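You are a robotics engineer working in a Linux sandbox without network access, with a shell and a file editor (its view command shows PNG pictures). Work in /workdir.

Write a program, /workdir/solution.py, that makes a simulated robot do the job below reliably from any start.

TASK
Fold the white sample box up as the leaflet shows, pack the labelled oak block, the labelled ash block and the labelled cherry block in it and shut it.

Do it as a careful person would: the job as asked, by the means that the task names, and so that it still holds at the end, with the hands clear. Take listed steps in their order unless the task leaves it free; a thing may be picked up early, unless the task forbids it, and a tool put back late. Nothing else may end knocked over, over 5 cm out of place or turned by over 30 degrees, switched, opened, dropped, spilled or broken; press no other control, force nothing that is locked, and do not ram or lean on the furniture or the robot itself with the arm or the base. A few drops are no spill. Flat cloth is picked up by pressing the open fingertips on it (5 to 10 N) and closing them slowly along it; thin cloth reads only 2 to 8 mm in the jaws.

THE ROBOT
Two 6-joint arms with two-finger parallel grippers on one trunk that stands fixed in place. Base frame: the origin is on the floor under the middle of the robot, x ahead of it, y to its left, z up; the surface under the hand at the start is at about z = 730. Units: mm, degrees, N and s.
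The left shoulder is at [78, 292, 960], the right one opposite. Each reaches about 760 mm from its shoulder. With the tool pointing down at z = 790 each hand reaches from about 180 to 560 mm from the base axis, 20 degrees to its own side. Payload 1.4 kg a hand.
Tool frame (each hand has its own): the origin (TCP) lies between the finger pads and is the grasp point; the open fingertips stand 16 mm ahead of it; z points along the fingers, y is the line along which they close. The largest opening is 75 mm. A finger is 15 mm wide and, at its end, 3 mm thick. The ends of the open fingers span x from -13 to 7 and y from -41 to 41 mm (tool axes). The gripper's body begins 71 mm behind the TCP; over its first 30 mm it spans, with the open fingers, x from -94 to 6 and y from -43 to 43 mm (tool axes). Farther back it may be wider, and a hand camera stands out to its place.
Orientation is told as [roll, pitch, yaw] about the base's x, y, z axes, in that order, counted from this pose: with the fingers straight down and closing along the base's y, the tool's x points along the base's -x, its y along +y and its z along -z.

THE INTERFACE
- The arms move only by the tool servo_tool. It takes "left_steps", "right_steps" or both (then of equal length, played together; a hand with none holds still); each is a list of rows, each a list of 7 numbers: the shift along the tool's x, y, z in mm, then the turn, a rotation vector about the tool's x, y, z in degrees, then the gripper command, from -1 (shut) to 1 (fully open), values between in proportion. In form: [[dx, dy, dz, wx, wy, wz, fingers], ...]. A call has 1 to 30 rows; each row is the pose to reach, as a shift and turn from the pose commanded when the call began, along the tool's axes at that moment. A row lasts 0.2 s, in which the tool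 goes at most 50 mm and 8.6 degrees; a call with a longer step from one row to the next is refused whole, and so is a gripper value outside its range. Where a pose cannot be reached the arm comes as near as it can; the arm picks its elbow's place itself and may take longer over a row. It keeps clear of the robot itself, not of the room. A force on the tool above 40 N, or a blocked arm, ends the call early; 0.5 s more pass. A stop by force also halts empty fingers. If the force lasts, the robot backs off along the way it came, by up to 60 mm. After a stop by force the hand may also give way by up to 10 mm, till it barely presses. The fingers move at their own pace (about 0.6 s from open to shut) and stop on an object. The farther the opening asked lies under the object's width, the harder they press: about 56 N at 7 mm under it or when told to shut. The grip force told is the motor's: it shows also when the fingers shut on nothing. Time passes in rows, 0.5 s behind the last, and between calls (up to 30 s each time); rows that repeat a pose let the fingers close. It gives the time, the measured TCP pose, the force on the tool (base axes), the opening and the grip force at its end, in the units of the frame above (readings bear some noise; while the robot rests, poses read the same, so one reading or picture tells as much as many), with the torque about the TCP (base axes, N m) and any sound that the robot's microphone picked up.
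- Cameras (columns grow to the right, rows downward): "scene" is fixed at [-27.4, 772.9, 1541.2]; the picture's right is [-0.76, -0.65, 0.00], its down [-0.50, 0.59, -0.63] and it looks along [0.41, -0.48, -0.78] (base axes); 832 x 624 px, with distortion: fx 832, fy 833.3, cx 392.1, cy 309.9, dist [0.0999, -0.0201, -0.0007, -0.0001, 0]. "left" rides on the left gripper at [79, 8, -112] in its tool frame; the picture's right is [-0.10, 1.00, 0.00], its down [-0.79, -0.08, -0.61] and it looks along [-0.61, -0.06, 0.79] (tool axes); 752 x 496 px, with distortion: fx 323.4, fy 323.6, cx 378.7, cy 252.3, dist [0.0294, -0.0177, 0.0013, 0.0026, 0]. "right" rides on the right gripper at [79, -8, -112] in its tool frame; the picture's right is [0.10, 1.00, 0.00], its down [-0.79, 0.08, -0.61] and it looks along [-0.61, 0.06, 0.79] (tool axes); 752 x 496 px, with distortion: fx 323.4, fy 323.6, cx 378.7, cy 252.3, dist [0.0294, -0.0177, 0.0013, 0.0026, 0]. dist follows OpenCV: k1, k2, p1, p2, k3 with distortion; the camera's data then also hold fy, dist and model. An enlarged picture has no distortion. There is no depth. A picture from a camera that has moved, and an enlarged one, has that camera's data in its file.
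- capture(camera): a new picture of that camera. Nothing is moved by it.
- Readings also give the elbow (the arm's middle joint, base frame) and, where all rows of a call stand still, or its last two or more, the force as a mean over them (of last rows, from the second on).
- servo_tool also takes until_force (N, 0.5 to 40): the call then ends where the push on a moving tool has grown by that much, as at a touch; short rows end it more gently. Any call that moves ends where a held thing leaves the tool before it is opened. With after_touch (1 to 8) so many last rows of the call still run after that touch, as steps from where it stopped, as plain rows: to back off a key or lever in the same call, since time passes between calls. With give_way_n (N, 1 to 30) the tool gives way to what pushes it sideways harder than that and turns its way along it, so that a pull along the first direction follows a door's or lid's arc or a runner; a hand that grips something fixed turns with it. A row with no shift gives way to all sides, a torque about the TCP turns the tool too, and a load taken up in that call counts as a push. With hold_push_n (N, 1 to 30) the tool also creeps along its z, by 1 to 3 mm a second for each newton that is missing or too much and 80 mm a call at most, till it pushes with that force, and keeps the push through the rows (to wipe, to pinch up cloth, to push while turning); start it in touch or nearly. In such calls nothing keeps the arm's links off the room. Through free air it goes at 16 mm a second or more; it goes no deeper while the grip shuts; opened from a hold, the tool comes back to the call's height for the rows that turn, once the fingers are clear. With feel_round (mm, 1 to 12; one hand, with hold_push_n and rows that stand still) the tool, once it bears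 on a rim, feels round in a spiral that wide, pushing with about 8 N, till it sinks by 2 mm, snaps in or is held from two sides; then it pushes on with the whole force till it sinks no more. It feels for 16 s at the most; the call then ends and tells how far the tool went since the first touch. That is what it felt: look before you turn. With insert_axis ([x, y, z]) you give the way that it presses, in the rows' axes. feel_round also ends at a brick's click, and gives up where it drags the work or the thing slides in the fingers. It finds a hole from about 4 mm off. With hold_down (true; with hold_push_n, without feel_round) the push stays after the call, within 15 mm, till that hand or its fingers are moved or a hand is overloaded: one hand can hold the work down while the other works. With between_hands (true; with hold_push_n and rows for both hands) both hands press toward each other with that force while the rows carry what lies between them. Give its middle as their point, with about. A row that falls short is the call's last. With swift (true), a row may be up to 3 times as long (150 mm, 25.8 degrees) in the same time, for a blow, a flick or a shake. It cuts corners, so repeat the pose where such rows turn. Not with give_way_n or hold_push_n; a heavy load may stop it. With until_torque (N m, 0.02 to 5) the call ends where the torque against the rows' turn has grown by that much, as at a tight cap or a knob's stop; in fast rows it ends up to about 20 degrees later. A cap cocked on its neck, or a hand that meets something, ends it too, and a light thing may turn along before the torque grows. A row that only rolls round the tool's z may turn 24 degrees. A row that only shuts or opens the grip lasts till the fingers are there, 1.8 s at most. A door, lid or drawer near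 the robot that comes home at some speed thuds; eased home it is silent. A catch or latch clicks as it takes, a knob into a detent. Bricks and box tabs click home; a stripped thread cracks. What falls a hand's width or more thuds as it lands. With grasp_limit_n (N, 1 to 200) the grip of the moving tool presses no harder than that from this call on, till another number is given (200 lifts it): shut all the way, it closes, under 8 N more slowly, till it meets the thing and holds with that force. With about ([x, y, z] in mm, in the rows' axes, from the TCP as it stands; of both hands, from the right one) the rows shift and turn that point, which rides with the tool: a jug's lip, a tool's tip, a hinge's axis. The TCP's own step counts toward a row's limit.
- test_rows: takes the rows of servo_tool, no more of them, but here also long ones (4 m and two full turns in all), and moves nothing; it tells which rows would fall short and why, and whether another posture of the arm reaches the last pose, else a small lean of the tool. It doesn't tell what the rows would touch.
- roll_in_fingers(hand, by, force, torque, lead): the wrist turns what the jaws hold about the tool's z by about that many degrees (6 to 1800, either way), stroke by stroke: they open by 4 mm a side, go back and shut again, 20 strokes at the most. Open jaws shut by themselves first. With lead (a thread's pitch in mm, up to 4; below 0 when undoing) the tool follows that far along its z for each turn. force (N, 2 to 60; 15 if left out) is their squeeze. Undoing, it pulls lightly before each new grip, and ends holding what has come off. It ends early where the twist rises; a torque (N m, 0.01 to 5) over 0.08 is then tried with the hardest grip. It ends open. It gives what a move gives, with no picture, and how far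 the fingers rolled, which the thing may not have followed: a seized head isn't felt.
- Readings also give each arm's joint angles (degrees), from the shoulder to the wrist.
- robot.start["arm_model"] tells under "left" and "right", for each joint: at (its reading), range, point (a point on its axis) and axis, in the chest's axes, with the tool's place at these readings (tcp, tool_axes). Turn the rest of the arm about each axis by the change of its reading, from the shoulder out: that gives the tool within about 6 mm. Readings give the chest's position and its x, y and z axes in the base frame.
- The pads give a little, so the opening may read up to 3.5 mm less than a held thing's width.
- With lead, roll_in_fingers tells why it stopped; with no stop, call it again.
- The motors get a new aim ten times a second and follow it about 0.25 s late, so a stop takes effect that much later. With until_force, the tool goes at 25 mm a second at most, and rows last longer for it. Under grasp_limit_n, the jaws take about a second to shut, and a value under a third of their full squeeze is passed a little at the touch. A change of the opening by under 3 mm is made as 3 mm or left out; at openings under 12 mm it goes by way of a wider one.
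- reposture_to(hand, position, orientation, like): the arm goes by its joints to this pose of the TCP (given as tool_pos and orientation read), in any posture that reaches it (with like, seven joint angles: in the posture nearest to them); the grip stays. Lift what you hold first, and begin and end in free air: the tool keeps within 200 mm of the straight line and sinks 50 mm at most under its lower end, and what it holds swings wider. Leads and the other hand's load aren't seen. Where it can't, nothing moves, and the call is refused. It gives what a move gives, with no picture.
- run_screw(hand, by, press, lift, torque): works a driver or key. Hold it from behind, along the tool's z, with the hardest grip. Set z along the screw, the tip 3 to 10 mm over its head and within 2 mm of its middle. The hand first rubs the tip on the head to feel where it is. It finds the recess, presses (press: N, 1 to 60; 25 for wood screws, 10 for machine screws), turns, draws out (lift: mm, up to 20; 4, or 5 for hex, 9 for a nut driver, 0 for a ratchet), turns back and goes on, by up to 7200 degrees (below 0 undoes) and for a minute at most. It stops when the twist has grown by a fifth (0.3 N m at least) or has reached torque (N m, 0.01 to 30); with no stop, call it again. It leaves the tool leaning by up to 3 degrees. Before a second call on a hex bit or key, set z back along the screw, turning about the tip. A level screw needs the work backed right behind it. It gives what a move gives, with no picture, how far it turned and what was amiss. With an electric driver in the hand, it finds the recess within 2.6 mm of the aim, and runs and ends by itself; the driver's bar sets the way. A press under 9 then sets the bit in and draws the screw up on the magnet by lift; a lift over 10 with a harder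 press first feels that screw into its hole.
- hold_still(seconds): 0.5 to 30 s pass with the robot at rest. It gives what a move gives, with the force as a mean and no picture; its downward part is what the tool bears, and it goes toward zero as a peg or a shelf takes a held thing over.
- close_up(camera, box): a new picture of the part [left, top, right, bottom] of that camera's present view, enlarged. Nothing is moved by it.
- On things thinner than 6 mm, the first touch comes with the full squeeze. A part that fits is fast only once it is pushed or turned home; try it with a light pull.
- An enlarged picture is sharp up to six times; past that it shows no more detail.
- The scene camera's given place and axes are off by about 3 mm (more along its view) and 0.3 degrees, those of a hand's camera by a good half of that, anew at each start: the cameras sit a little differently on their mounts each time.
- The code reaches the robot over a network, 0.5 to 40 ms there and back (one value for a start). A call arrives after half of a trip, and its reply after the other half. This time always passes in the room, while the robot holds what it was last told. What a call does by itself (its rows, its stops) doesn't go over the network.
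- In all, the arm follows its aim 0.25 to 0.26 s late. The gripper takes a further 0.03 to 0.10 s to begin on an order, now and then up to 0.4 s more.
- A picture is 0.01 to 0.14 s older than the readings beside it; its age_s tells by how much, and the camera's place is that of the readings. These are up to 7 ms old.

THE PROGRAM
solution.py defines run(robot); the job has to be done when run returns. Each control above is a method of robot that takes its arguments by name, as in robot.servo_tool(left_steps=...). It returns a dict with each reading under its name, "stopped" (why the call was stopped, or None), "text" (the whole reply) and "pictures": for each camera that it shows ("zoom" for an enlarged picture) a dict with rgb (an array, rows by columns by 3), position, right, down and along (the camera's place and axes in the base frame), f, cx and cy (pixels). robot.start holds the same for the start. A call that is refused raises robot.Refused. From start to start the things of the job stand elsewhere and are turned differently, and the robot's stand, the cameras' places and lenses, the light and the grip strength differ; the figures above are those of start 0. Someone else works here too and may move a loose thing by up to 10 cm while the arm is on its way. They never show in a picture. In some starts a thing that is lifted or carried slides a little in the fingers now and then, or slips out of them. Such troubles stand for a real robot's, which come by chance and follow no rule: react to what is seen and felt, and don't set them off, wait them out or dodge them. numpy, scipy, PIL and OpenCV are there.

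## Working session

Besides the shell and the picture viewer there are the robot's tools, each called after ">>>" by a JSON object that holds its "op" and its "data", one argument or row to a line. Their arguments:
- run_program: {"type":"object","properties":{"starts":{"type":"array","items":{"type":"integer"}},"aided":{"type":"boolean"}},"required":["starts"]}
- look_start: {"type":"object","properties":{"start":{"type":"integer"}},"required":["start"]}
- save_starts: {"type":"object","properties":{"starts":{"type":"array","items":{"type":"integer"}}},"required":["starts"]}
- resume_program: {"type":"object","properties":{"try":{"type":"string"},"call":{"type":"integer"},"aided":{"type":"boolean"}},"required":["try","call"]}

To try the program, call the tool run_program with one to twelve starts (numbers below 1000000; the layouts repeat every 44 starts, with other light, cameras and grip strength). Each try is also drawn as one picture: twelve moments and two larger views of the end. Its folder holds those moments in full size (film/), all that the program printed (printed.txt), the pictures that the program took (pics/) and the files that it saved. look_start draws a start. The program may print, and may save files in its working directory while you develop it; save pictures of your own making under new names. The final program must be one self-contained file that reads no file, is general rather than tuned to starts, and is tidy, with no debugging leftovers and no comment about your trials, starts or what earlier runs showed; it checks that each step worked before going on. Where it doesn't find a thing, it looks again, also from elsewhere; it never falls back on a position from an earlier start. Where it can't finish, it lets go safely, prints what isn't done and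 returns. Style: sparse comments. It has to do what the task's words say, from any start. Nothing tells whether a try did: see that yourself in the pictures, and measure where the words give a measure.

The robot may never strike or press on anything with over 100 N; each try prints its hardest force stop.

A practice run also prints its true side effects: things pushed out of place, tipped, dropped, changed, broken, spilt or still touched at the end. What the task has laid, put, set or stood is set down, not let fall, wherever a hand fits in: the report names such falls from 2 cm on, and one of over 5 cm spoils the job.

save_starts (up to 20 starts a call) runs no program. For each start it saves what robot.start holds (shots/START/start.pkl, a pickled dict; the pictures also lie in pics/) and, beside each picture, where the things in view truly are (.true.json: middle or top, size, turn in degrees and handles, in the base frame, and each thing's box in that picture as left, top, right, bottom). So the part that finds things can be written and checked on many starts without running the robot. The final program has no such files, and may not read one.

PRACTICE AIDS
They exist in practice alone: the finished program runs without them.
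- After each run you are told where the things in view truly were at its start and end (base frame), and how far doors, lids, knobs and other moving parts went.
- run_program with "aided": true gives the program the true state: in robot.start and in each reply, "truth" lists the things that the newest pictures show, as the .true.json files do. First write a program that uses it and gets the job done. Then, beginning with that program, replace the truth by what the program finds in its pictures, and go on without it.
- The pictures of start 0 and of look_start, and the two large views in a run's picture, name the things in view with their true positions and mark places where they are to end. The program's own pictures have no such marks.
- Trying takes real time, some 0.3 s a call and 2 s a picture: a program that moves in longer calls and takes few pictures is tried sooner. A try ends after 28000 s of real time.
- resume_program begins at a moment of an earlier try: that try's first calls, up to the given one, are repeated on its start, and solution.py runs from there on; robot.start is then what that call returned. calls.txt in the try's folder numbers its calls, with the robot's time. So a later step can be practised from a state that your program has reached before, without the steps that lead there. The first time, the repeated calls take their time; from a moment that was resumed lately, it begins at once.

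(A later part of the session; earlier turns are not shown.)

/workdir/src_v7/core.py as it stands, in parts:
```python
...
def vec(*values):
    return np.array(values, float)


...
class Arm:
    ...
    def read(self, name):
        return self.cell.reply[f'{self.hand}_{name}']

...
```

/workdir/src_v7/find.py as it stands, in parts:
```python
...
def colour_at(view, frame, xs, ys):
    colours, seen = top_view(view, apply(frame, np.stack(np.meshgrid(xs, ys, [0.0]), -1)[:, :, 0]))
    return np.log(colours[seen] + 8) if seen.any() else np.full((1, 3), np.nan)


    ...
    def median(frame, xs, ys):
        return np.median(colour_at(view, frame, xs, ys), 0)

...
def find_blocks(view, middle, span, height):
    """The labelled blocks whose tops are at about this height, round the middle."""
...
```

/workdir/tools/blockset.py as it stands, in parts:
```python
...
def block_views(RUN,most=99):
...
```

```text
truly, at the start (base frame, mm): white sample box middle [350.0, 113.0, 731.0], turned 29.0 degrees; labelled oak block middle [236.0, -123.0, 751.0], turned -121.0 degrees; white sample box inside top [349.0, 115.0, 733.0], turned 29.0 degrees; labelled ash block middle [305.0, -164.0, 751.0], turned -121.0 degrees; labelled cherry block middle [374.0, -205.0, 751.0], turned -121.0 degrees; white sample box back wall middle [296.0, 210.0, 731.0], turned to -0.0 degrees (shut 90.0, open 0.0); white sample box left side middle [245.0, 54.0, 731.0], turned to 0.0 degrees (shut 90.0, open 0.0); white sample box left back ear middle [191.0, 151.0, 731.0], turned to 0.0 degrees (shut 90.0, open 0.0); white sample box front wall middle [404.0, 17.0, 731.0], turned to -0.0 degrees (shut 90.0, open 0.0); white sample box right side middle [455.0, 172.0, 731.0], turned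 to 0.0 degrees (shut 90.0, open 0.0); white sample box wall top middle [418.0, -7.0, 731.0], turned to -0.0 degrees (shut 90.0, open 0.0); white sample box left front ear middle [300.0, -44.0, 731.0], turned to -0.0 degrees (shut 90.0, open 0.0); white sample box right back ear middle [401.0, 268.0, 731.0], turned to 0.0 degrees (shut 90.0, open 0.0); order board middle [305.0, -164.0, 736.0], turned -121.0 degrees; white sample box inner wall middle [431.0, -31.0, 731.0], turned to 0.0 degrees (shut 90.0, open 0.0); white sample box lid middle [244.0, 302.0, 731.0], turned to 0.0 degrees (shut 90.0, open 0.0)
truly, at the end (base frame, mm): white sample box middle [365.0, 79.0, 731.0], turned -14.0 degrees; labelled oak block middle [234.0, -126.0, 751.0], turned -120.0 degrees; white sample box inside top [365.0, 80.0, 733.0], turned -14.0 degrees; labelled ash block middle [416.0, 71.0, 742.0], turned -105.0 degrees; labelled cherry block middle [311.0, 91.0, 742.0], turned -105.0 degrees; white sample box left lid wing middle [318.0, 316.0, 748.0], turned to 59.6 degrees (shut 90.0, open 0.0); white sample box lid flap middle [434.0, 364.0, 751.0], turned to 101.7 degrees (shut 90.0, open 0.0); white sample box lid middle [416.0, 289.0, 732.0], turned to -0.0 degrees (shut 90.0, open 0.0); white sample box left back ear middle [316.0, 175.0, 756.0], turned to 92.0 degrees (shut 90.0, open 0.0); white sample box right lid wing middle [515.0, 268.0, 748.0], turned to 59.6 degrees (shut 90.0, open 0.0); white sample box back wall middle [391.0, 186.0, 732.0], turned to 0.0 degrees (shut 90.0, open 0.0); order board middle [303.0, -166.0, 736.0], turned -120.0 degrees; white sample box right back ear middle [452.0, 143.0, 755.0], turned to 90.5 degrees (shut 90.0, open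 0.0); white sample box left side middle [271.0, 101.0, 756.0], turned to 89.7 degrees (shut 90.0, open 0.0); box leaflet middle [660.0, 227.0, 863.0], turned -83.0 degrees; white sample box right side middle [459.0, 56.0, 756.0], turned to 89.9 degrees (shut 90.0, open 0.0)
truly, parts that move: white sample box back wall turns from 90 (shut) to 0 (open) degrees: -0 at the start, -4 to 0.7 on the way, 0 at the end; white sample box left side turns from 90 (shut) to 0 (open) degrees: 0 at the start, 0 to 141.3 on the way, 89.7 at the end; white sample box left back ear turns from 90 (shut) to 0 (open) degrees: 0 at the start, -11.1 to 164.2 on the way, 92 at the end; white sample box front wall turns from 90 (shut) to 0 (open) degrees: -0 at the start, -2 to 92.7 on the way, 89.4 at the end; white sample box right side turns from 90 (shut) to 0 (open) degrees: 0 at the start, 0 to 142.9 on the way, 89.9 at the end; white sample box wall top turns from 90 (shut) to 0 (open) degrees: -0 at the start, -1.8 to 97.4 on the way, 94.1 at the end; white sample box left front ear turns from 90 (shut) to 0 (open) degrees: -0 at the start, -10.9 to 131 on the way, 89.6 at the end; white sample box right back ear turns from 90 (shut) to 0 (open) degrees: 0 at the start, -14.5 to 159.2 on the way, 90.5 at the end
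Not done: packing the blocks, shutting the lid (2 of the blocks are in the box).

start 33: the program ran to its end; ended at 1792 s after 1091 calls; force stops 0; side effects: none; picture: runs/090_start33/film.png
truly, at the start (base frame, mm): white sample box middle [347.0, 243.0, 731.0], turned -17.0 degrees; labelled oak block middle [458.0, -194.0, 751.0], turned 61.0 degrees; white sample box inside top [347.0, 245.0, 733.0], turned -17.0 degrees; labelled ash block middle [388.0, -156.0, 751.0], turned 61.0 degrees; labelled cherry block middle [317.0, -118.0, 751.0], turned 61.0 degrees; white sample box front wall middle [315.0, 137.0, 731.0], turned to -0.0 degrees (shut 90.0, open 0.0); white sample box wall top middle [307.0, 111.0, 731.0], turned to -0.0 degrees (shut 90.0, open 0.0); white sample box left side middle [231.0, 278.0, 731.0], turned to 0.0 degrees (shut 90.0, open 0.0); white sample box inner wall middle [299.0, 85.0, 731.0], turned to 0.0 degrees (shut 90.0, open 0.0); white sample box right side middle [462.0, 209.0, 731.0], turned to 0.0 degrees (shut 90.0, open 0.0); white sample box left front ear middle [199.0, 170.0, 731.0], turned to -0.0 degrees (shut 90.0, open 0.0); white sample box right front ear middle [430.0, 101.0, 731.0], turned to -0.0 degrees (shut 90.0, open 0.0); white sample box back wall middle [379.0, 349.0, 731.0], turned to -0.0 degrees (shut 90.0, open 0.0); white sample box left back ear middle [263.0, 383.0, 731.0], turned to 0.0 degrees (shut 90.0, open 0.0); white sample box right back ear middle [494.0, 314.0, 731.0], turned to 0.0 degrees (shut 90.0, open 0.0); white sample box lid middle [409.0, 450.0, 731.0], turned to 0.0 degrees (shut 90.0, open 0.0)
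truly, at the end (base frame, mm): white sample box middle [371.0, 104.0, 731.0], turned -5.0 degrees; white sample box left back ear middle [308.0, 191.0, 756.0], turned to 94.6 degrees (shut 90.0, open 0.0); white sample box back wall middle [378.0, 190.0, 756.0], turned to 90.6 degrees (shut 90.0, open 0.0); order board middle [387.0, -157.0, 736.0], turned 62.0 degrees; white sample box lid middle [371.0, 109.0, 776.0], turned to 92.1 degrees (shut 90.0, open 0.0); white sample box left lid wing middle [279.0, 114.0, 757.0], turned to 87.8 degrees (shut 90.0, open 0.0); white sample box left side middle [274.0, 112.0, 756.0], turned to 89.7 degrees (shut 90.0, open 0.0); white sample box right lid wing middle [463.0, 99.0, 757.0], turned to 87.8 degrees (shut 90.0, open 0.0); white sample box right side middle [467.0, 96.0, 756.0], turned to 89.5 degrees (shut 90.0, open 0.0)
truly, parts that move: white sample box front wall turns from 90 (shut) to 0 (open) degrees: -0 at the start, -1.7 to 91.7 on the way, 89.4 at the end; white sample box wall top turns from 90 (shut) to 0 (open) degrees: -0 at the start, -0.2 to 89.8 on the way, 84.4 at the end; white sample box left side turns from 90 (shut) to 0 (open) degrees: 0 at the start, 0 to 141.3 on the way, 89.7 at the end; white sample box inner wall turns from 90 (shut) to 0 (open) degrees: 0 at the start, 0 to 122.4 on the way, 94.7 at the end; white sample box right side turns from 90 (shut) to 0 (open) degrees: 0 at the start, 0 to 143.3 on the way, 89.5 at the end; white sample box left front ear turns from 90 (shut) to 0 (open) degrees: -0 at the start, -11 to 131 on the way, 89.6 at the end; white sample box right front ear turns from 90 (shut) to 0 (open) degrees: -0 at the start, -15.8 to 127.9 on the way,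 89.6 at the end; white sample box back wall turns from 90 (shut) to 0 (open) degrees: -0 at the start, -1.5 to 90.6 on the way, 90.6 at the end
The box is folded, packed and shut.

start 40: the program ran to its end; ended at 2367 s after 1388 calls; force stops 0; side effects: none; picture: runs/090_start40/film.png
truly, at the start (base frame, mm): white sample box middle [467.0, 226.0, 731.0], turned -11.0 degrees; labelled oak block middle [601.0, -213.0, 751.0], turned -24.0 degrees; white sample box inside top [467.0, 227.0, 733.0], turned -11.0 degrees; labelled ash block middle [634.0, -140.0, 751.0], turned -24.0 degrees; labelled cherry block middle [667.0, -67.0, 751.0], turned -24.0 degrees; white sample box left front ear middle [327.0, 139.0, 731.0], turned to -0.0 degrees (shut 90.0, open 0.0); white sample box left side middle [349.0, 249.0, 731.0], turned to 0.0 degrees (shut 90.0, open 0.0); white sample box front wall middle [445.0, 117.0, 731.0], turned to -0.0 degrees (shut 90.0, open 0.0); white sample box wall top middle [440.0, 90.0, 731.0], turned to -0.0 degrees (shut 90.0, open 0.0); white sample box inner wall middle [434.0, 64.0, 731.0], turned to -0.0 degrees (shut 90.0, open 0.0); white sample box left back ear middle [370.0, 357.0, 731.0], turned to 0.0 degrees (shut 90.0, open 0.0); white sample box right front ear middle [563.0, 92.0, 731.0], turned to -0.0 degrees (shut 90.0, open 0.0); white sample box back wall middle [489.0, 334.0, 731.0], turned to -0.0 degrees (shut 90.0, open 0.0); white sample box right side middle [585.0, 202.0, 731.0], turned to 0.0 degrees (shut 90.0, open 0.0); order board middle [634.0, -140.0, 736.0], turned -24.0 degrees; white sample box left lid wing middle [401.0, 462.0, 731.0], turned to 0.0 degrees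 (shut 90.0, open 0.0)
truly, at the end (base frame, mm): white sample box left back ear middle [376.0, 158.0, 756.0], turned to 92.7 degrees (shut 90.0, open 0.0); white sample box back wall middle [445.0, 144.0, 756.0], turned to 90.6 degrees (shut 90.0, open 0.0); white sample box left lid wing middle [333.0, 87.0, 757.0], turned to 87.8 degrees (shut 90.0, open 0.0); white sample box left side middle [329.0, 86.0, 756.0], turned to 89.6 degrees (shut 90.0, open 0.0); white sample box lid middle [423.0, 65.0, 776.0], turned to 92.1 degrees (shut 90.0, open 0.0); white sample box wall top middle [400.0, -20.0, 779.0], turned to 90.8 degrees (shut 90.0, open 0.0)
truly, parts that move: white sample box left front ear turns from 90 (shut) to 0 (open) degrees: -0 at the start, -9.2 to 129.9 on the way, 89.6 at the end; white sample box left side turns from 90 (shut) to 0 (open) degrees: 0 at the start, 0 to 140.5 on the way, 89.6 at the end; white sample box front wall turns from 90 (shut) to 0 (open) degrees: -0 at the start, -8 to 91.6 on the way, 89.4 at the end; white sample box wall top turns from 90 (shut) to 0 (open) degrees: -0 at the start, -0.1 to 96.3 on the way, 90.8 at the end; white sample box inner wall turns from 90 (shut) to 0 (open) degrees: -0 at the start, -0 to 109.7 on the way, 88.3 at the end; white sample box left back ear turns from 90 (shut) to 0 (open) degrees: 0 at the start, -9.5 to 164.8 on the way, 92.7 at the end; white sample box right front ear turns from 90 (shut) to 0 (open) degrees: -0 at the start, -18.3 to 131.8 on the way, 89.6 at the end; white sample box back wall turns from 90 (shut) to 0 (open) degrees: -0 at the start, -2 to 90.6 on the way, 90.6 at the end
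The box is folded, packed and shut.
```

```bash
cd /workdir; awk '/== shutting/{f=1} f' runs/090_start16/log.txt | cut -c1-230 | head -30; echo; awk '/== packing/{f=1} f' runs/090_start28/log.txt | grep -v -E 'ck$|^[0-9]+ check' | cut -c1-170 | head -50
```

```text
996 == shutting the lid t1633 cpu191 wall2069
996 -- ck
996 -- ck
996 DO Lift  left [1.0, 8.0] score 4 hold [  0.  -83.2] [ 0.4 -0.  -0.9] -5.0 at [373.  76. -18.]
1002   glance p284 [-3.   1.1  0.5] sup 69 0.64
1008   glance p286 [1.1 0.7 0. ] sup 160 0.92
1012    wing g 2.6 17.5 
1014    up g 2.6 15.4 p287 back=78 lid=6 wing+=82
1014 TROUBLE a pose is out of the left arm's reach
1015    peek p288 
1024 check p291 t1683 sup 128 0.35 err [-120.6  -18.4  -53.5] back~60.5+-1.5 lid~87.5+-1.5 | back=42 lid=0 wing+=12 box(352, 175, -2, 39) BAD back:60/42 lid:87/-0 wing-:25/59
1030 check p294 t1719 sup 122 0.19 err [-80.9 -39.1  13.6] back~90.8+-1.2 lid~114.1+-1.4 | back=64 wing-=137 lid=12 wing+=-38 box(306, 203, -70, 68) BAD back:91/64 lid:114/12 be+:-27/88 wing+:68/-38 be-:87/93 wing-:60/137
1037 check p297 t1764 sup 185 0.37 err [-61.  -31.3   4.4] back~84.5+-1.6 lid~59.4+-2.0 | top=78 back=58 wing-=88 lid=4 wing+=-140 box(298, 225, 13, 22) BAD back:84/58 lid:59/4 wing+:74/-140 wing-:60/88
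1043 Traceback (most recent call last):
  File "solution.py", line 2851, in run
    try: _run(robot)
         ~~~~^^^^^^^
  File "solution.py", line 2762, in run
    steps[0][1](cell)
    ~~~~~~~~~~~^^^^^^
  File "solution.py", line 2733, in shut
    perform(cell, lifting, ['back', 'lid'], 2.0)
    ~~~~~~~^^^^^^^^^^^^^^^^^^^^^^^^^^^^^^^^^^^^^
  File "solution.py", line 1647, in perform
    return attempt(cell, lambda: work.perform(*holds), *worked)
  File "solution.py", line 1622, in attempt
    check(cell, *worked)
    ~~~~~^^^^^^^^^^^^^^^
  File "solution.py", line 1168, in check
    fit = track(cell, views, worked)

1162 == packing the blocks t1942 cpu196 wall2411
1162 DO Put  right [1.0, 24.0] score 19 at [358.  86. -12.]
1165   blocks p340
1168   blocks p341 cherry cherry [-3.4  5.3  0. ] 2 m2 ; ash ash [-2.5  2.5  0. ] 2 m2 ;
1171   blocks p342
1174   blocks p343 oak oak [-4.1  3.2  0. ] 1 m3 ; cherry cherry [-3.4  7.9  0. ] 2 m3 ;
1174 pack 0 3 ash 38 u 53 [ 0.4  0.  -0.9] [-0.1  0.  11. ]
1178   blocks p344 ash ash [-2.8  3.3  0. ] 2 m3 ; cherry cherry [-4.4  6.8  0. ] 3 m3 ;
1185    touch right -3.4 -4.0
1187    held 41.2 35.4
1191    peek p345 
1207   blocks p349 ash ash [-7.7  6.4 -1.5] 2 m4 ;
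1210   blocks p350 cherry cherry [-3.2  7.5  0. ] 3 m3 ; ash ash [-15.9   3.7  -1.5] 3 m4 ;
1213   blocks p351 ash ash [-4.8  9.2 -1.5] 3 m3 ;
1215   blocks p352 cherry cherry [-3.3  7.6  0. ] 3 m2 ; ash ash [-15.7   3.6  -1.5] 3 m4 ;
1218   blocks p353 cherry cherry [-2.8  4.4  0. ] 3 m3 ;
1221   blocks p354 ash ash [-5.8  7.4 -1.5] 3 m3 ;
1225   blocks p355 ash ash [-6.4  8.5 -1.5] 2 m5 ;
1225 pack 1 1 cherry 40 u -53 [ 0.2  0.  -1. ] [ 3.5  0.  10.6]
1228   blocks p356 cherry cherry [-2.3  5.3  0. ] 2 m3 ;
1234    touch right 0.4 -3.7
1236    held 41.2 35.4
1240    peek p357 
1256   blocks p361 ash ash [-5.9  7.9 -1.5] 3 m3 ;
1259   blocks p362
1262   blocks p363 cherry cherry [-1.9  1.7 -1.5] 2 m3 ; ash ash [-0.6  5.5 -1.5] 2 m4 ;
1265   blocks p364 ash ash [-13.2   5.5  -1.5] 2 m4 ;
1268   blocks p365
1272   blocks p366 cherry cherry [-8.8  3.6 -1.5] 3 m3 ; ash ash [-8.4  7.9 -1.5] 3 m3 ;
1275   blocks p367 cherry cherry [-8.9  4.4 -1.5] 2 m3 ; ash ash [-8.4 10.6 -1.5] 3 m6 ;
1278   blocks p368 cherry cherry [-4.8  4.9 -1.5] 2 m3 ; ash ash [-3.9  8.9 -1.5] 3 m3 ;
1281   blocks p369 oak oak [-1.2 -1.8  0. ] 1 m3 ; cherry cherry [-9.9 -3.7 -1.5] 2 m4 ; ash ash [-11.8  -1.   -1.5] 3 m4 ;
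1281 pack 2 1 oak -4 u 1 [ 0.2  0.  -1. ] [28.5  0.  10.6]
1281   relay 33 [ 340. -340.  739.]
1284   blocks p370
1284 TROUBLE a block has moved
1285    peek p371 
1294   blocks p375 ash ash [-7.1  6.2 -1.5] 2 m3 ;
1297   blocks p376 ash ash [-15.7   4.   -1.5] 3 m4 ; oak oak [-2.6  1.6  0. ] 2 m5 ; cherry cherry [-14.5  -3.2  -1.5] 3 m11 ;
1297 pack 2 1 oak -4 u -4 [ 0.2  0.  -1. ] [28.5  0.  10.6]
1297   relay 32 [ 340. -340.  739.]
1300   blocks p377
1300 TROUBLE a block has moved
1301    peek p378 
1309   blocks p382 ash ash [-7.6  6.1 -1.5] 2 m4 ;
1312   blocks p383 ash ash [-15.5   3.8  -1.5] 4 m4 ; oak oak [-2.3  1.4  0. ] 2 m6 ; cherry cherry [-14.   -3.3  -1.5] 3 m11 ;
1312 pack 2 1 oak -4 u -4 [ 0.2  0.  -1. ] [28.5  0.  10.6]
1312   relay 39 [ 340. -340.  739.]
1315   blocks p384
1315 TROUBLE a block has moved
```

```bash
cd /workdir; python3 tools/pics.py 090_start28 359 370 377 362 368 369; cat src/find.py | sed -n 1,70p; sed -n 88,187p src/plan.py
```

```text
# ---------------------------------------------------------------- the things round the box

SHEET = T(rv((0, 30, 0)) @ np.array([(0, 0, -1), (-1, 0, 0), (0, 1, 0)]), 3 * UP)
SHEET_OUTLINE = mirrored([(209, 0), (209, 300)])


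def find_leaflet(views):
    edges = gathered(edges_of(SHEET_OUTLINE, spacing=16))
    frame, score = flat_pose(680, 180, 0), 0.0
    for span, turn, step in (((200, 300), 40, 16), (20, 6, 5)):
        M = frame @ SHEET
        frame, score = search(views, lambda eye: (apply(M, edges.points), edges.along @ M[:3, :3].T), frame, span, turn, step)
    return frame, score


def leaflet_block(frame, width=215):
    return frame @ T(rv((0, 30, 0))), vec(-2, -width, -120), vec(200, width, 310)


def top_view(view, points):
    """The picture's colours at these points, and whether they are in sight."""
    pixels, depth = view.project(points)
    colours = cv2.remap(view.rgb, pixels.astype(np.float32), None, cv2.INTER_LINEAR).astype(np.float32)
    return colours, view.spots(points, UP)[3] > 0


def find_table_edge(cell, views):
    """How far from the robot the table begins: there wood falls off to something darker."""
    xs = np.arange(180.0, cell.box[0, 3] - 50, 3)
    points = np.stack(np.meshgrid(xs, np.arange(-350.0, 550, 6), [TABLE]), -1)[:, :, 0]
    board, *corners = cell.obstacles['board']
    bare, votes = outside(apply(inv(board), points), *corners) > 25, 0
    for view in views:
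        colours, seen = top_view(view, points)
        red, blue, seen = colours[..., 0] + 8, colours[..., 2] + 8, seen & bare
        votes += (seen[:, 4:] & seen[:, :-4] & (red[:, 4:] > 1.35 * red[:, :-4]) & (red[:, 4:] > 1.25 * blue[:, 4:])).sum(0)
    return xs[votes.argmax() + 2] if votes.max() > 40 else xs[0]


Block = namedtuple('Block', 'name pose misfit')
BLOCKS = {'oak': 0.21, 'ash': 0.09, 'cherry': 0.38}  # how much redder than its label each wood is
BLOCK, LABEL, LABEL_PLACE, BOARD = vec(110, 42, 18), vec(50, 18), 20.0, vec(140, 250, 12)


def colour_at(view, frame, xs, ys):
    colours, seen = top_view(view, apply(frame, np.stack(np.meshgrid(xs, ys, [0.0]), -1)[:, :, 0]))
    return np.log(colours[seen] + 8) if seen.any() else np.full((1, 3), np.nan)


def block_under(view, label, misfit):
    """The block that bears this label, if it is one; the label lies nearer to one end."""
    def median(frame, xs, ys):
        return np.median(colour_at(view, frame, xs, ys), 0)

    def step(frame):
        profile = np.array([median(frame, (x,), 0.7 * rim) for x in np.arange(29.0, 54, 2)])
        return np.nan_to_num(np.linalg.norm(profile[3:] - profile[:-3], axis=1), nan=0.12).max()
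    paper, rim = colour_at(view, label, np.arange(-22, 23.0), np.arange(-6, 7.0)), np.arange(-20, 21.0, 2)
    white, wood = np.percentile(paper, 85, axis=0), [median(label, rim, (y, y + 2)) for y in (-16, 14)]
    tint = np.nanmean(wood + [white * np.nan], 0) - white if not np.isnan(wood).all() else NONE
    if not (tint[0] - tint[2] > 0.14 and white[1] - np.percentile(paper[:, 1], 8) > 0.35) or np.abs(wood[0] - wood[1]).max() > 0.3:
        return None
    frame = max((label, label @ flat_pose(0, 0, 180, 0)), key=step)
    name = min(BLOCKS, key=lambda name: abs(BLOCKS[name] - tint[0] + tint[1]))
    return Block(name, frame @ T(p=(-LABEL_PLACE, 0, -BLOCK[2] / 2)), misfit)


def find_blocks(view, middle, span, height):
    """The labelled blocks whose tops are at about this height, round the middle."""

def way_room(cell, arm, stops, others):
    """The least room on a way that goes by the joints from stop to stop."""
    q = np.concatenate([np.linspace(a, b, int(np.abs(b - a).max() / 3) + 2)[1:] for a, b in zip(stops, stops[1:])])
    poses = arm.kin.pose(q + arm.offset)
    centres = balls(arm, poses, arm.opening)
    return min(room(cell, arm, poses, arm.opening).min(), apart(centres, cell.card()).min(),
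               centres[:, TIPS, 2].min() - TABLE - 12, between(centres, others).min() - 8)


def posture(arm, pose):
    (q,), (slack,) = arm.kin.inverse(pose[None])
    return q - arm.offset if slack > -1 else None


def route(cell, arm, start, end, others):
    """The shortest way between two postures that is clear, and by how much it has less room than its ends allow."""
    here, there = arm.kin.pose(np.array([start, end]) + arm.offset)
    ways, dice = [[start, end]], np.random.default_rng(cell.failures.total())
    for height in (90, 140, 200):
        for stops in ((raised(here, height), raised(there, height)), (backed(here, height - 50), backed(there, height - 50))):
            ways.append([start, *(q for q in (posture(arm, pose) for pose in stops) if q is not None), end])
    for i in range(120):
        way = ways[1 + i % 6]
        middle = (way[1] + way[-2] + arm.rest * i / 60) / (2 + i / 60) + dice.normal(0, 8 + i / 6, 6)
        if np.all(np.abs(middle - arm.kin.limits.mean(1)) < np.ptp(arm.kin.limits, axis=1) / 2 - 4):
            ways.append([start, way[1], middle, way[-2], end])
    enough = min(16.0, way_room(cell, arm, [end, end], others) - 2, way_room(cell, arm, [start, start], others) - 2)
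    margins = []
    for i, way in enumerate(ways):
        margins.append(way_room(cell, arm, way, others))
        if max(margins) >= enough - i / 25:
            break
    best = int(np.argmax(margins))
    return ways[best][1:], enough - margins[best] if margins[best] > min(enough - 5, 0) else np.inf


def convoy(cell, *orders):
    """Each order lists the arms that move in turn, with their postures; plays the first order that is clear."""
    options = []
    for order in orders:
        at, legs, lack = {arm: arm.q for arm in cell.arms.values()}, [], 0.0
        for arm, end in order:
            if end is None:
                raise NoWay('a pose is out of reach')
            others = bulk(cell.other(arm), at[cell.other(arm)])
            if between(bulk(arm, end), others)[0] < 0:
                lack = np.inf
            if lack < np.inf and np.abs(end - at[arm]).max() > 0.2:
                stops, short = route(cell, arm, at[arm], end, others)
                at[arm], legs, lack = end, legs + [(arm, stops)], max(lack, short)
        options.append((lack, legs))
        if lack < 5:
            break
    lack, legs = min(options, key=lambda option: option[0])
    if lack == np.inf:
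        raise NoWay('there is no clear way')
    for arm, stops in legs:
        if arm.adrift:
            arm.anchor()
        arm.swing(*stops)


def travel(cell, arm, pose):
    convoy(cell, [(arm, posture(arm, pose))])


def retreat(cell, arm, distance):
    """Draws the hand back and up, as far as the arm can and by the line that has most room."""
    here, others, options = arm.goal(), bulk(cell.other(arm)), []
    for upward in (0.5, 0.0, 1.0):
        way = unit(upward * UP - (1 - upward) * here[:3, 2]) * distance
        poses = np.array([T(p=way * share) @ here for share in np.linspace(0, 1, 9)])
        margin = np.minimum(room(cell, arm, poses, arm.opening), between(balls(arm, poses, arm.opening), others) - 4)
        count = np.argmax(np.r_[margin < min(margin[0], 2) - 1, True])
        options.append((count, poses[count - 1]))
    arm.move(Aim(max(options, key=lambda option: option[0])[1]), step=15)


def park(cell, arm):
    other = cell.other(arm)
    convoy(cell, [(arm, arm.rest)], [(other, other.rest), (arm, arm.rest)])


def bring(cell, arm, aim, *later):
    """To the aim, with the other arm sent to rest if it is in the way there or at the later aims."""
    arm.opening = aim.opening
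    other, aims = cell.other(arm), stacked([aim, *later])
    centres = np.r_[balls(arm, aims.pose, aims.opening), loaded(cell, arm, aims)[1]]
    go, yields = (arm, posture(arm, aim.pose)), (other, other.rest)
    orders = [go], [yields, go], [(arm, arm.rest), yields, go]
    convoy(cell, *orders[int(between(centres, bulk(other)).min() < 30):])


def bring_both(cell, arm, aim, others_aim):
    other = cell.other(arm)
    arm.opening, other.opening = aim.opening, others_aim.opening
    one, two = (arm, posture(arm, aim.pose)), (other, posture(other, others_aim.pose))
    rests = (other, other.rest), (arm, arm.rest)
    convoy(cell, [one, two], [two, one], [rests[0], one, two], [rests[1], two, one], [*rests, two, one], [*rests[::-1], one, two])
```

View /workdir/view/a.png

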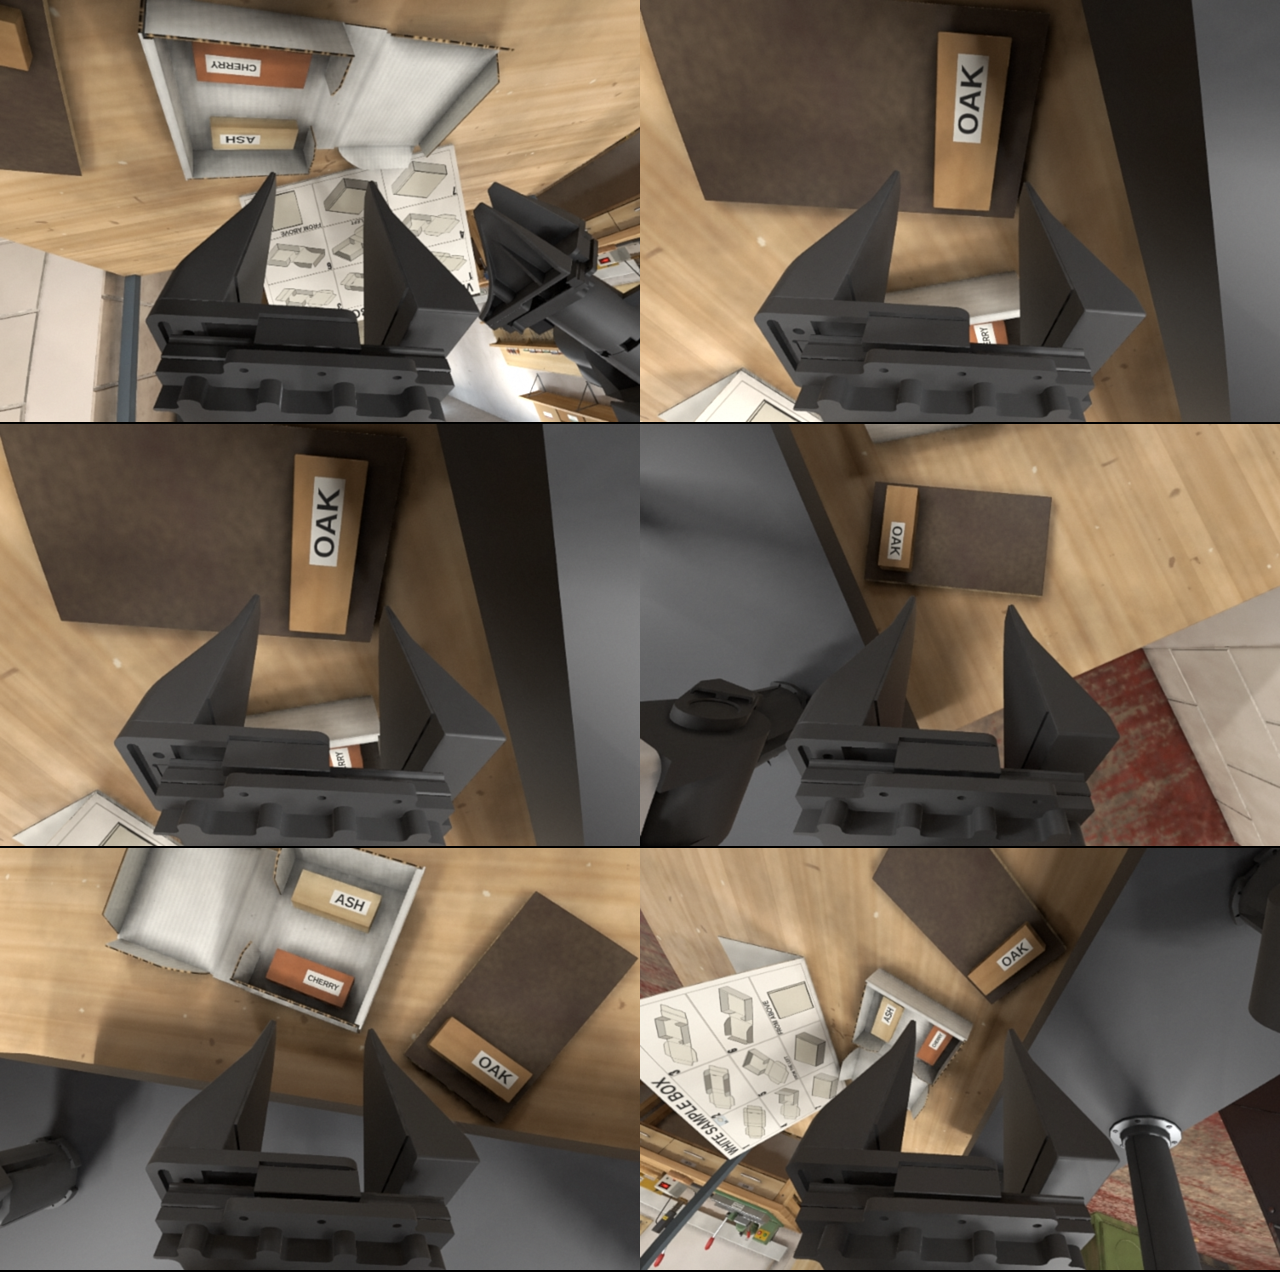

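```bash
cd /workdir; sed -n 69,95p src/find.py; cat > /tmp/b.py <<'E'
exec(open('/workdir/tools/blockset.py').read())
import itertools
_bu=block_under
def block_under(view,label,misfit):
    r=_bu(view,label,misfit)
    paper, rim = colour_at(view, label, np.arange(-22, 23.0), np.arange(-6, 7.0)), np.arange(-20, 21.0, 2)
    white, wood = np.percentile(paper, 85, axis=0), [np.median(colour_at(view,label, rim, (y, y + 2)),0) for y in (-16, 14)]
    print('    cand',label[:2,3],round(misfit,1),np.round(np.nanmean(wood,0)-white,2).tolist(),round(white[1]-np.percentile(paper[:,1],8),2),np.round(wood[0]-wood[1],2).tolist(),r and r.name); return r
glob_=glob.glob; glob.glob=lambda p: glob_(p.replace('_start*','_start28'))
for run,p,c,v,truth in block_views('090'):
    if p in (341,362,368,370,377):
        print(p,truth['oak']['centre']); find_blocks(v,vec(234,-126,751),150,760)
E
python3 /tmp/b.py
```

```text
def find_blocks(view, middle, span, height):
    """The labelled blocks whose tops are at about this height, round the middle."""
    steps = np.arange(-span, span, 0.7)
    colours, seen = top_view(view, np.stack(np.meshgrid(middle[0] + steps, middle[1] + steps, [height]), -1)[:, :, 0])
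    logs = np.log(cv2.GaussianBlur(colours, (0, 0), 1.5) + 25)
    tint, found = np.where(seen, logs[..., 2] - logs[..., 0], -9), []
    for level in np.arange(-0.7, 0.25, 0.03):
        for contour in cv2.findContours((tint > level).astype(np.uint8), cv2.RETR_LIST, cv2.CHAIN_APPROX_SIMPLE)[0]:
            centre, size, yaw = cv2.minAreaRect(contour)
            misfit = np.abs(np.sort(size)[::-1] * 0.7 - LABEL).sum() + 30 * (1 - cv2.contourArea(contour) / (np.prod(size) + 1))
            if misfit < 12:
                label = flat_pose(*(middle[:2] - span + 0.7 * vec(*centre)), yaw + 90 * (size[1] > size[0]), height)
                found.append(block_under(view, label, misfit))
    return distinct(filter(None, found))


def distinct(blocks):
    kept = []
    for block in sorted(blocks, key=lambda block: block.misfit):
        labels = [apply(other.pose, (LABEL_PLACE, 0, 0)) for other in kept]
        if all(np.linalg.norm(apply(block.pose, (LABEL_PLACE, 0, 0)) - label) > 30 for label in labels):
            kept.append(block)
    return kept
341 [234.0, -126.0, 751.0]
    cand [ 360.1 -218.4] 11.1 [-0.3100000023841858, -0.7200000286102295, -1.0399999618530273] 0.65 [-0.009999999776482582, 0.0, -0.009999999776482582] cherry
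    cand [ 360.3 -218.4] 9.1 [-0.3100000023841858, -0.7200000286102295, -1.0399999618530273] 0.65 [0.0, 0.0, -0.009999999776482582] cherry
    cand [ 360.2 -218.4] 8.4 [-0.3100000023841858, -0.7200000286102295, -1.0399999618530273] 0.65 [-0.0, 0.0, -0.009999999776482582] cherry
    cand [ 360.2 -218.3] 7.4 [-0.3100000023841858, -0.7200000286102295, -1.0399999618530273] 0.67 [-0.009999999776482582, 0.0, -0.009999999776482582] cherry
    cand [ 360.3 -218.4] 6.5 [-0.3100000023841858, -0.7200000286102295, -1.0399999618530273] 0.65 [0.0, 0.0, -0.009999999776482582] cherry
    cand [ 360.2 -218.3] 6.1 [-0.3100000023841858, -0.7200000286102295, -1.0399999618530273] 0.66 [-0.0, 0.0, -0.009999999776482582] cherry
    cand [ 220.7 -143.3] 10.0 [-0.38999998569488525, -0.6299999952316284, -0.949999988079071] 1.16 [0.33000001311302185, 0.3100000023841858, 0.28999999165534973] None
    cand [ 360.3 -218.3] 5.0 [-0.3100000023841858, -0.7200000286102295, -1.0399999618530273] 0.65 [-0.0, 0.0, -0.009999999776482582] cherry
    cand [ 221.  -143.4] 8.1 [-0.38999998569488525, -0.6200000047683716, -0.9399999976158142] 1.17 [0.33000001311302185, 0.30000001192092896, 0.2800000011920929] None
    cand [ 360.3 -218.4] 4.5 [-0.3100000023841858, -0.7200000286102295, -1.0399999618530273] 0.65 [-0.0, 0.0, -0.009999999776482582] cherry
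    cand [ 221.1 -143.3] 6.5 [-0.38999998569488525, -0.6299999952316284, -0.949999988079071] 1.16 [0.33000001311302185, 0.30000001192092896, 0.2800000011920929] None
    cand [ 360.3 -218.3] 3.7 [-0.3100000023841858, -0.7200000286102295, -1.0399999618530273] 0.65 [-0.0, 0.0, -0.009999999776482582] cherry
    cand [ 221.1 -143.3] 5.7 [-0.38999998569488525, -0.6200000047683716, -0.949999988079071] 1.18 [0.33000001311302185, 0.30000001192092896, 0.2800000011920929] None
    cand [ 360.3 -218.4] 3.2 [-0.3100000023841858, -0.7200000286102295, -1.0399999618530273] 0.65 [0.0, 0.0, -0.009999999776482582] cherry
    cand [ 221.2 -143.3] 4.8 [-0.38999998569488525, -0.6299999952316284, -0.949999988079071] 1.18 [0.3199999928474426, 0.30000001192092896, 0.27000001072883606] None
    cand [ 360.3 -218.3] 2.6 [-0.3100000023841858, -0.7200000286102295, -1.0399999618530273] 0.65 [-0.0, 0.0, -0.009999999776482582] cherry
    cand [ 221.2 -143.4] 3.6 [-0.38999998569488525, -0.6299999952316284, -0.949999988079071] 1.18 [0.33000001311302185, 0.30000001192092896, 0.28999999165534973] None
    cand [ 360.3 -218.4] 2.5 [-0.3100000023841858, -0.7200000286102295, -1.0399999618530273] 0.64 [0.0, 0.0, -0.009999999776482582] cherry
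    cand [ 221.2 -143.4] 2.7 [-0.38999998569488525, -0.6299999952316284, -0.9599999785423279] 1.17 [0.3199999928474426, 0.30000001192092896, 0.2800000011920929] None
    cand [ 291.7 -181.4] 9.1 [-0.14000000059604645, -0.25, -0.4399999976158142] 1.08 [0.10999999940395355, 0.15000000596046448, 0.20000000298023224] ash
    cand [ 360.2 -218.3] 2.6 [-0.3100000023841858, -0.7200000286102295, -1.0399999618530273] 0.67 [-0.0, 0.0, -0.009999999776482582] cherry
    cand [ 221.2 -143.3] 2.6 [-0.38999998569488525, -0.6299999952316284, -0.949999988079071] 1.17 [0.3199999928474426, 0.30000001192092896, 0.2800000011920929] None
    cand [ 291.4 -181.2] 5.6 [-0.14000000059604645, -0.25, -0.4399999976158142] 1.11 [0.11999999731779099, 0.15000000596046448, 0.20000000298023224] ash
    cand [ 360.2 -218.4] 3.1 [-0.3100000023841858, -0.7200000286102295, -1.0399999618530273] 0.65 [0.0, 0.0, -0.009999999776482582] cherry
    cand [ 221.2 -143.3] 2.9 [-0.38999998569488525, -0.6299999952316284, -0.9399999976158142] 1.18 [0.3199999928474426, 0.30000001192092896, 0.27000001072883606] None
    cand [ 291.2 -181.2] 3.7 [-0.14000000059604645, -0.25, -0.4399999976158142] 1.11 [0.12999999523162842, 0.15000000596046448, 0.20999999344348907] ash
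    cand [ 360.2 -218.4] 4.0 [-0.3100000023841858, -0.7200000286102295, -1.0399999618530273] 0.65 [0.0, 0.0, -0.009999999776482582] cherry
    cand [ 221.3 -143.3] 4.2 [-0.38999998569488525, -0.6299999952316284, -0.949999988079071] 1.21 [0.33000001311302185, 0.30000001192092896, 0.2800000011920929] None
    cand [ 291.1 -181.2] 2.4 [-0.14000000059604645, -0.25, -0.4399999976158142] 1.11 [0.12999999523162842, 0.15000000596046448, 0.20999999344348907] ash
    cand [ 360.2 -218.4] 5.1 [-0.3100000023841858, -0.7200000286102295, -1.0399999618530273] 0.65 [-0.0, 0.0, -0.009999999776482582] cherry
    cand [ 221.3 -143.3] 5.8 [-0.38999998569488525, -0.6299999952316284, -0.949999988079071] 1.21 [0.33000001311302185, 0.30000001192092896, 0.2800000011920929] None
    cand [ 291.1 -181.2] 3.3 [-0.14000000059604645, -0.25, -0.4399999976158142] 1.09 [0.12999999523162842, 0.15000000596046448, 0.20999999344348907] ash
    cand [ 360.2 -218.3] 6.3 [-0.3100000023841858, -0.7200000286102295, -1.0399999618530273] 0.65 [-0.0, 0.0, -0.009999999776482582] cherry
    cand [ 221.3 -143.3] 8.0 [-0.38999998569488525, -0.6299999952316284, -0.9399999976158142] 1.19 [0.33000001311302185, 0.30000001192092896, 0.27000001072883606] None
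    cand [ 291.1 -181.2] 5.1 [-0.14000000059604645, -0.25, -0.4399999976158142] 1.09 [0.12999999523162842, 0.15000000596046448, 0.20999999344348907] ash
    cand [ 360.3 -218.4] 7.8 [-0.3100000023841858, -0.7200000286102295, -1.0399999618530273] 0.65 [-0.0, 0.0, -0.009999999776482582] cherry
    cand [ 291.  -181.2] 7.8 [-0.14000000059604645, -0.25, -0.4399999976158142] 1.09 [0.12999999523162842, 0.15000000596046448, 0.20999999344348907] ash
    cand [ 360.2 -218.4] 10.2 [-0.3100000023841858, -0.7200000286102295, -1.0399999618530273] 0.65 [-0.0, 0.0, -0.009999999776482582] cherry
362 [234.0, -126.0, 751.0]
    cand [ 218.  -139.3] 9.9 [-0.36000001430511475, -0.5799999833106995, -0.8899999856948853] 0.88 [0.3199999928474426, 0.30000001192092896, 0.25999999046325684] None
    cand [ 218.2 -139.2] 8.3 [-0.3499999940395355, -0.5799999833106995, -0.8899999856948853] 0.88 [0.3199999928474426, 0.30000001192092896, 0.25999999046325684] None
    cand [ 218.2 -139.2] 7.0 [-0.3499999940395355, -0.5799999833106995, -0.8899999856948853] 0.9 [0.3199999928474426, 0.30000001192092896, 0.25999999046325684] None
    cand [ 218.3 -139.2] 5.8 [-0.36000001430511475, -0.5799999833106995, -0.8899999856948853] 0.9 [0.3199999928474426, 0.30000001192092896, 0.25] None
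    cand [ 218.3 -139.2] 4.5 [-0.36000001430511475, -0.5799999833106995, -0.8899999856948853] 0.9 [0.3199999928474426, 0.30000001192092896, 0.25] None
    cand [ 218.3 -139.2] 3.3 [-0.36000001430511475, -0.5799999833106995, -0.8899999856948853] 0.9 [0.3199999928474426, 0.30000001192092896, 0.25] None
    cand [ 218.3 -139.1] 2.9 [-0.3499999940395355, -0.5799999833106995, -0.8799999952316284] 0.91 [0.3100000023841858, 0.28999999165534973, 0.23999999463558197] None
    cand [ 218.4 -139.1] 3.1 [-0.3499999940395355, -0.5799999833106995, -0.8799999952316284] 0.92 [0.3100000023841858, 0.28999999165534973, 0.23999999463558197] None
    cand [ 218.4 -139.1] 4.6 [-0.3499999940395355, -0.5799999833106995, -0.8899999856948853] 0.9 [0.3199999928474426, 0.28999999165534973, 0.25] None
    cand [ 218.5 -139. ] 6.7 [-0.36000001430511475, -0.5899999737739563, -0.8899999856948853] 0.92 [0.3100000023841858, 0.28999999165534973, 0.23999999463558197] None
    cand [ 218.6 -138.7] 10.2 [-0.36000001430511475, -0.5899999737739563, -0.8899999856948853] 0.91 [0.30000001192092896, 0.2800000011920929, 0.23000000417232513] None
368 [234.0, -126.0, 751.0]
    cand [ 227.2 -141.9] 10.7 [-0.36000001430511475, -0.5799999833106995, -0.8899999856948853] 1.1 [0.28999999165534973, 0.27000001072883606, 0.27000001072883606] oak
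    cand [ 227.3 -142. ] 9.1 [-0.36000001430511475, -0.5899999737739563, -0.8999999761581421] 1.11 [0.28999999165534973, 0.2800000011920929, 0.27000001072883606] oak
    cand [ 227.4 -142. ] 7.8 [-0.36000001430511475, -0.5899999737739563, -0.8999999761581421] 1.11 [0.28999999165534973, 0.27000001072883606, 0.27000001072883606] oak
    cand [ 227.4 -141.9] 7.0 [-0.36000001430511475, -0.5899999737739563, -0.8999999761581421] 1.11 [0.28999999165534973, 0.27000001072883606, 0.27000001072883606] oak
    cand [ 227.5 -142. ] 6.0 [-0.36000001430511475, -0.5899999737739563, -0.8999999761581421] 1.11 [0.28999999165534973, 0.2800000011920929, 0.27000001072883606] oak
    cand [ 227.4 -142. ] 5.0 [-0.36000001430511475, -0.5899999737739563, -0.8999999761581421] 1.12 [0.28999999165534973, 0.2800000011920929, 0.27000001072883606] oak
    cand [ 227.4 -142. ] 4.0 [-0.36000001430511475, -0.5899999737739563, -0.8999999761581421] 1.11 [0.2800000011920929, 0.27000001072883606, 0.27000001072883606] oak
    cand [ 227.4 -142. ] 2.9 [-0.36000001430511475, -0.5899999737739563, -0.8999999761581421] 1.11 [0.2800000011920929, 0.27000001072883606, 0.27000001072883606] oak
    cand [ 227.4 -141.9] 2.3 [-0.36000001430511475, -0.5899999737739563, -0.8999999761581421] 1.12 [0.2800000011920929, 0.27000001072883606, 0.27000001072883606] oak
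    cand [ 227.5 -141.9] 3.4 [-0.36000001430511475, -0.5899999737739563, -0.8999999761581421] 1.1 [0.28999999165534973, 0.27000001072883606, 0.27000001072883606] oak
    cand [ 227.4 -141.9] 5.3 [-0.36000001430511475, -0.5899999737739563, -0.8999999761581421] 1.11 [0.2800000011920929, 0.27000001072883606, 0.27000001072883606] oak
    cand [ 227.6 -141.8] 8.4 [-0.3700000047683716, -0.6000000238418579, -0.9100000262260437] 1.1 [0.2800000011920929, 0.27000001072883606, 0.27000001072883606] oak
370 [234.0, -126.0, 751.0]
    cand [ 221.4 -140.7] 10.7 [-0.4300000071525574, -0.6700000166893005, -0.9800000190734863] 1.57 [0.49000000953674316, 0.4699999988079071, 0.4399999976158142] None
    cand [ 221.7 -140.8] 8.4 [-0.4399999976158142, -0.6700000166893005, -0.9900000095367432] 1.58 [0.49000000953674316, 0.4699999988079071, 0.4399999976158142] None
    cand [ 221.8 -140.8] 7.3 [-0.4399999976158142, -0.6700000166893005, -0.9900000095367432] 1.58 [0.49000000953674316, 0.4699999988079071, 0.4300000071525574] None
    cand [ 221.8 -140.8] 6.1 [-0.4399999976158142, -0.6700000166893005, -0.9900000095367432] 1.58 [0.49000000953674316, 0.4699999988079071, 0.4399999976158142] None
    cand [ 221.9 -140.8] 5.2 [-0.4300000071525574, -0.6700000166893005, -0.9800000190734863] 1.55 [0.47999998927116394, 0.46000000834465027, 0.41999998688697815] None
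    cand [ 221.9 -140.9] 4.6 [-0.4399999976158142, -0.6700000166893005, -0.9900000095367432] 1.58 [0.47999998927116394, 0.46000000834465027, 0.4300000071525574] None
    cand [ 221.9 -140.9] 3.4 [-0.4399999976158142, -0.6700000166893005, -0.9800000190734863] 1.56 [0.47999998927116394, 0.46000000834465027, 0.4099999964237213] None
    cand [ 222.  -140.8] 2.7 [-0.4399999976158142, -0.6700000166893005, -0.9800000190734863] 1.55 [0.47999998927116394, 0.46000000834465027, 0.41999998688697815] None
    cand [ 222.  -140.8] 2.1 [-0.4300000071525574, -0.6700000166893005, -0.9800000190734863] 1.56 [0.47999998927116394, 0.46000000834465027, 0.4099999964237213] None
    cand [ 222.  -140.9] 2.8 [-0.4399999976158142, -0.6700000166893005, -0.9800000190734863] 1.56 [0.47999998927116394, 0.46000000834465027, 0.4099999964237213] None
    cand [ 222.  -140.9] 4.2 [-0.4399999976158142, -0.6700000166893005, -0.9800000190734863] 1.58 [0.47999998927116394, 0.46000000834465027, 0.41999998688697815] None
    cand [ 222.3 -140.9] 6.4 [-0.4399999976158142, -0.6700000166893005, -0.9800000190734863] 1.55 [0.47999998927116394, 0.46000000834465027, 0.4300000071525574] None
    cand [ 222.1 -140.6] 10.3 [-0.4300000071525574, -0.6700000166893005, -0.9900000095367432] 1.54 [0.47999998927116394, 0.46000000834465027, 0.41999998688697815] None
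377 [234.0, -126.0, 751.0]
    cand [ 220.8 -140.2] 10.9 [-0.4300000071525574, -0.6700000166893005, -0.9700000286102295] 1.55 [0.44999998807907104, 0.4399999976158142, 0.4099999964237213] None
    cand [ 221.2 -140.2] 8.4 [-0.4300000071525574, -0.6700000166893005, -0.9700000286102295] 1.58 [0.46000000834465027, 0.4399999976158142, 0.4099999964237213] None
    cand [ 221.2 -140.2] 7.1 [-0.4300000071525574, -0.6700000166893005, -0.9700000286102295] 1.56 [0.46000000834465027, 0.4399999976158142, 0.4099999964237213] None
    cand [ 221.3 -140.2] 6.1 [-0.4300000071525574, -0.6600000262260437, -0.9700000286102295] 1.56 [0.44999998807907104, 0.4300000071525574, 0.4000000059604645] None
    cand [ 221.3 -140.3] 5.4 [-0.4300000071525574, -0.6700000166893005, -0.9700000286102295] 1.58 [0.44999998807907104, 0.4399999976158142, 0.4000000059604645] None
    cand [ 221.4 -140.3] 4.6 [-0.4300000071525574, -0.6600000262260437, -0.9700000286102295] 1.56 [0.44999998807907104, 0.4300000071525574, 0.4000000059604645] None
    cand [ 221.4 -140.3] 3.6 [-0.4300000071525574, -0.6600000262260437, -0.9700000286102295] 1.56 [0.46000000834465027, 0.4300000071525574, 0.4000000059604645] None
    cand [ 221.4 -140.3] 3.0 [-0.4300000071525574, -0.6700000166893005, -0.9700000286102295] 1.56 [0.46000000834465027, 0.4399999976158142, 0.4000000059604645] None
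    cand [ 221.4 -140.2] 2.2 [-0.4300000071525574, -0.6600000262260437, -0.9700000286102295] 1.56 [0.44999998807907104, 0.4300000071525574, 0.4000000059604645] None
    cand [ 221.4 -140.3] 2.9 [-0.4300000071525574, -0.6600000262260437, -0.9700000286102295] 1.56 [0.46000000834465027, 0.4300000071525574, 0.4000000059604645] None
    cand [ 221.5 -140.3] 4.2 [-0.4300000071525574, -0.6600000262260437, -0.9700000286102295] 1.56 [0.46000000834465027, 0.4300000071525574, 0.4000000059604645] None
    cand [ 221.5 -140.2] 6.4 [-0.4300000071525574, -0.6600000262260437, -0.9700000286102295] 1.56 [0.44999998807907104, 0.4300000071525574, 0.4000000059604645] None
    cand [ 221.6 -140. ] 10.4 [-0.4300000071525574, -0.6600000262260437, -0.9599999785423279] 1.55 [0.44999998807907104, 0.41999998688697815, 0.3799999952316284] None
```

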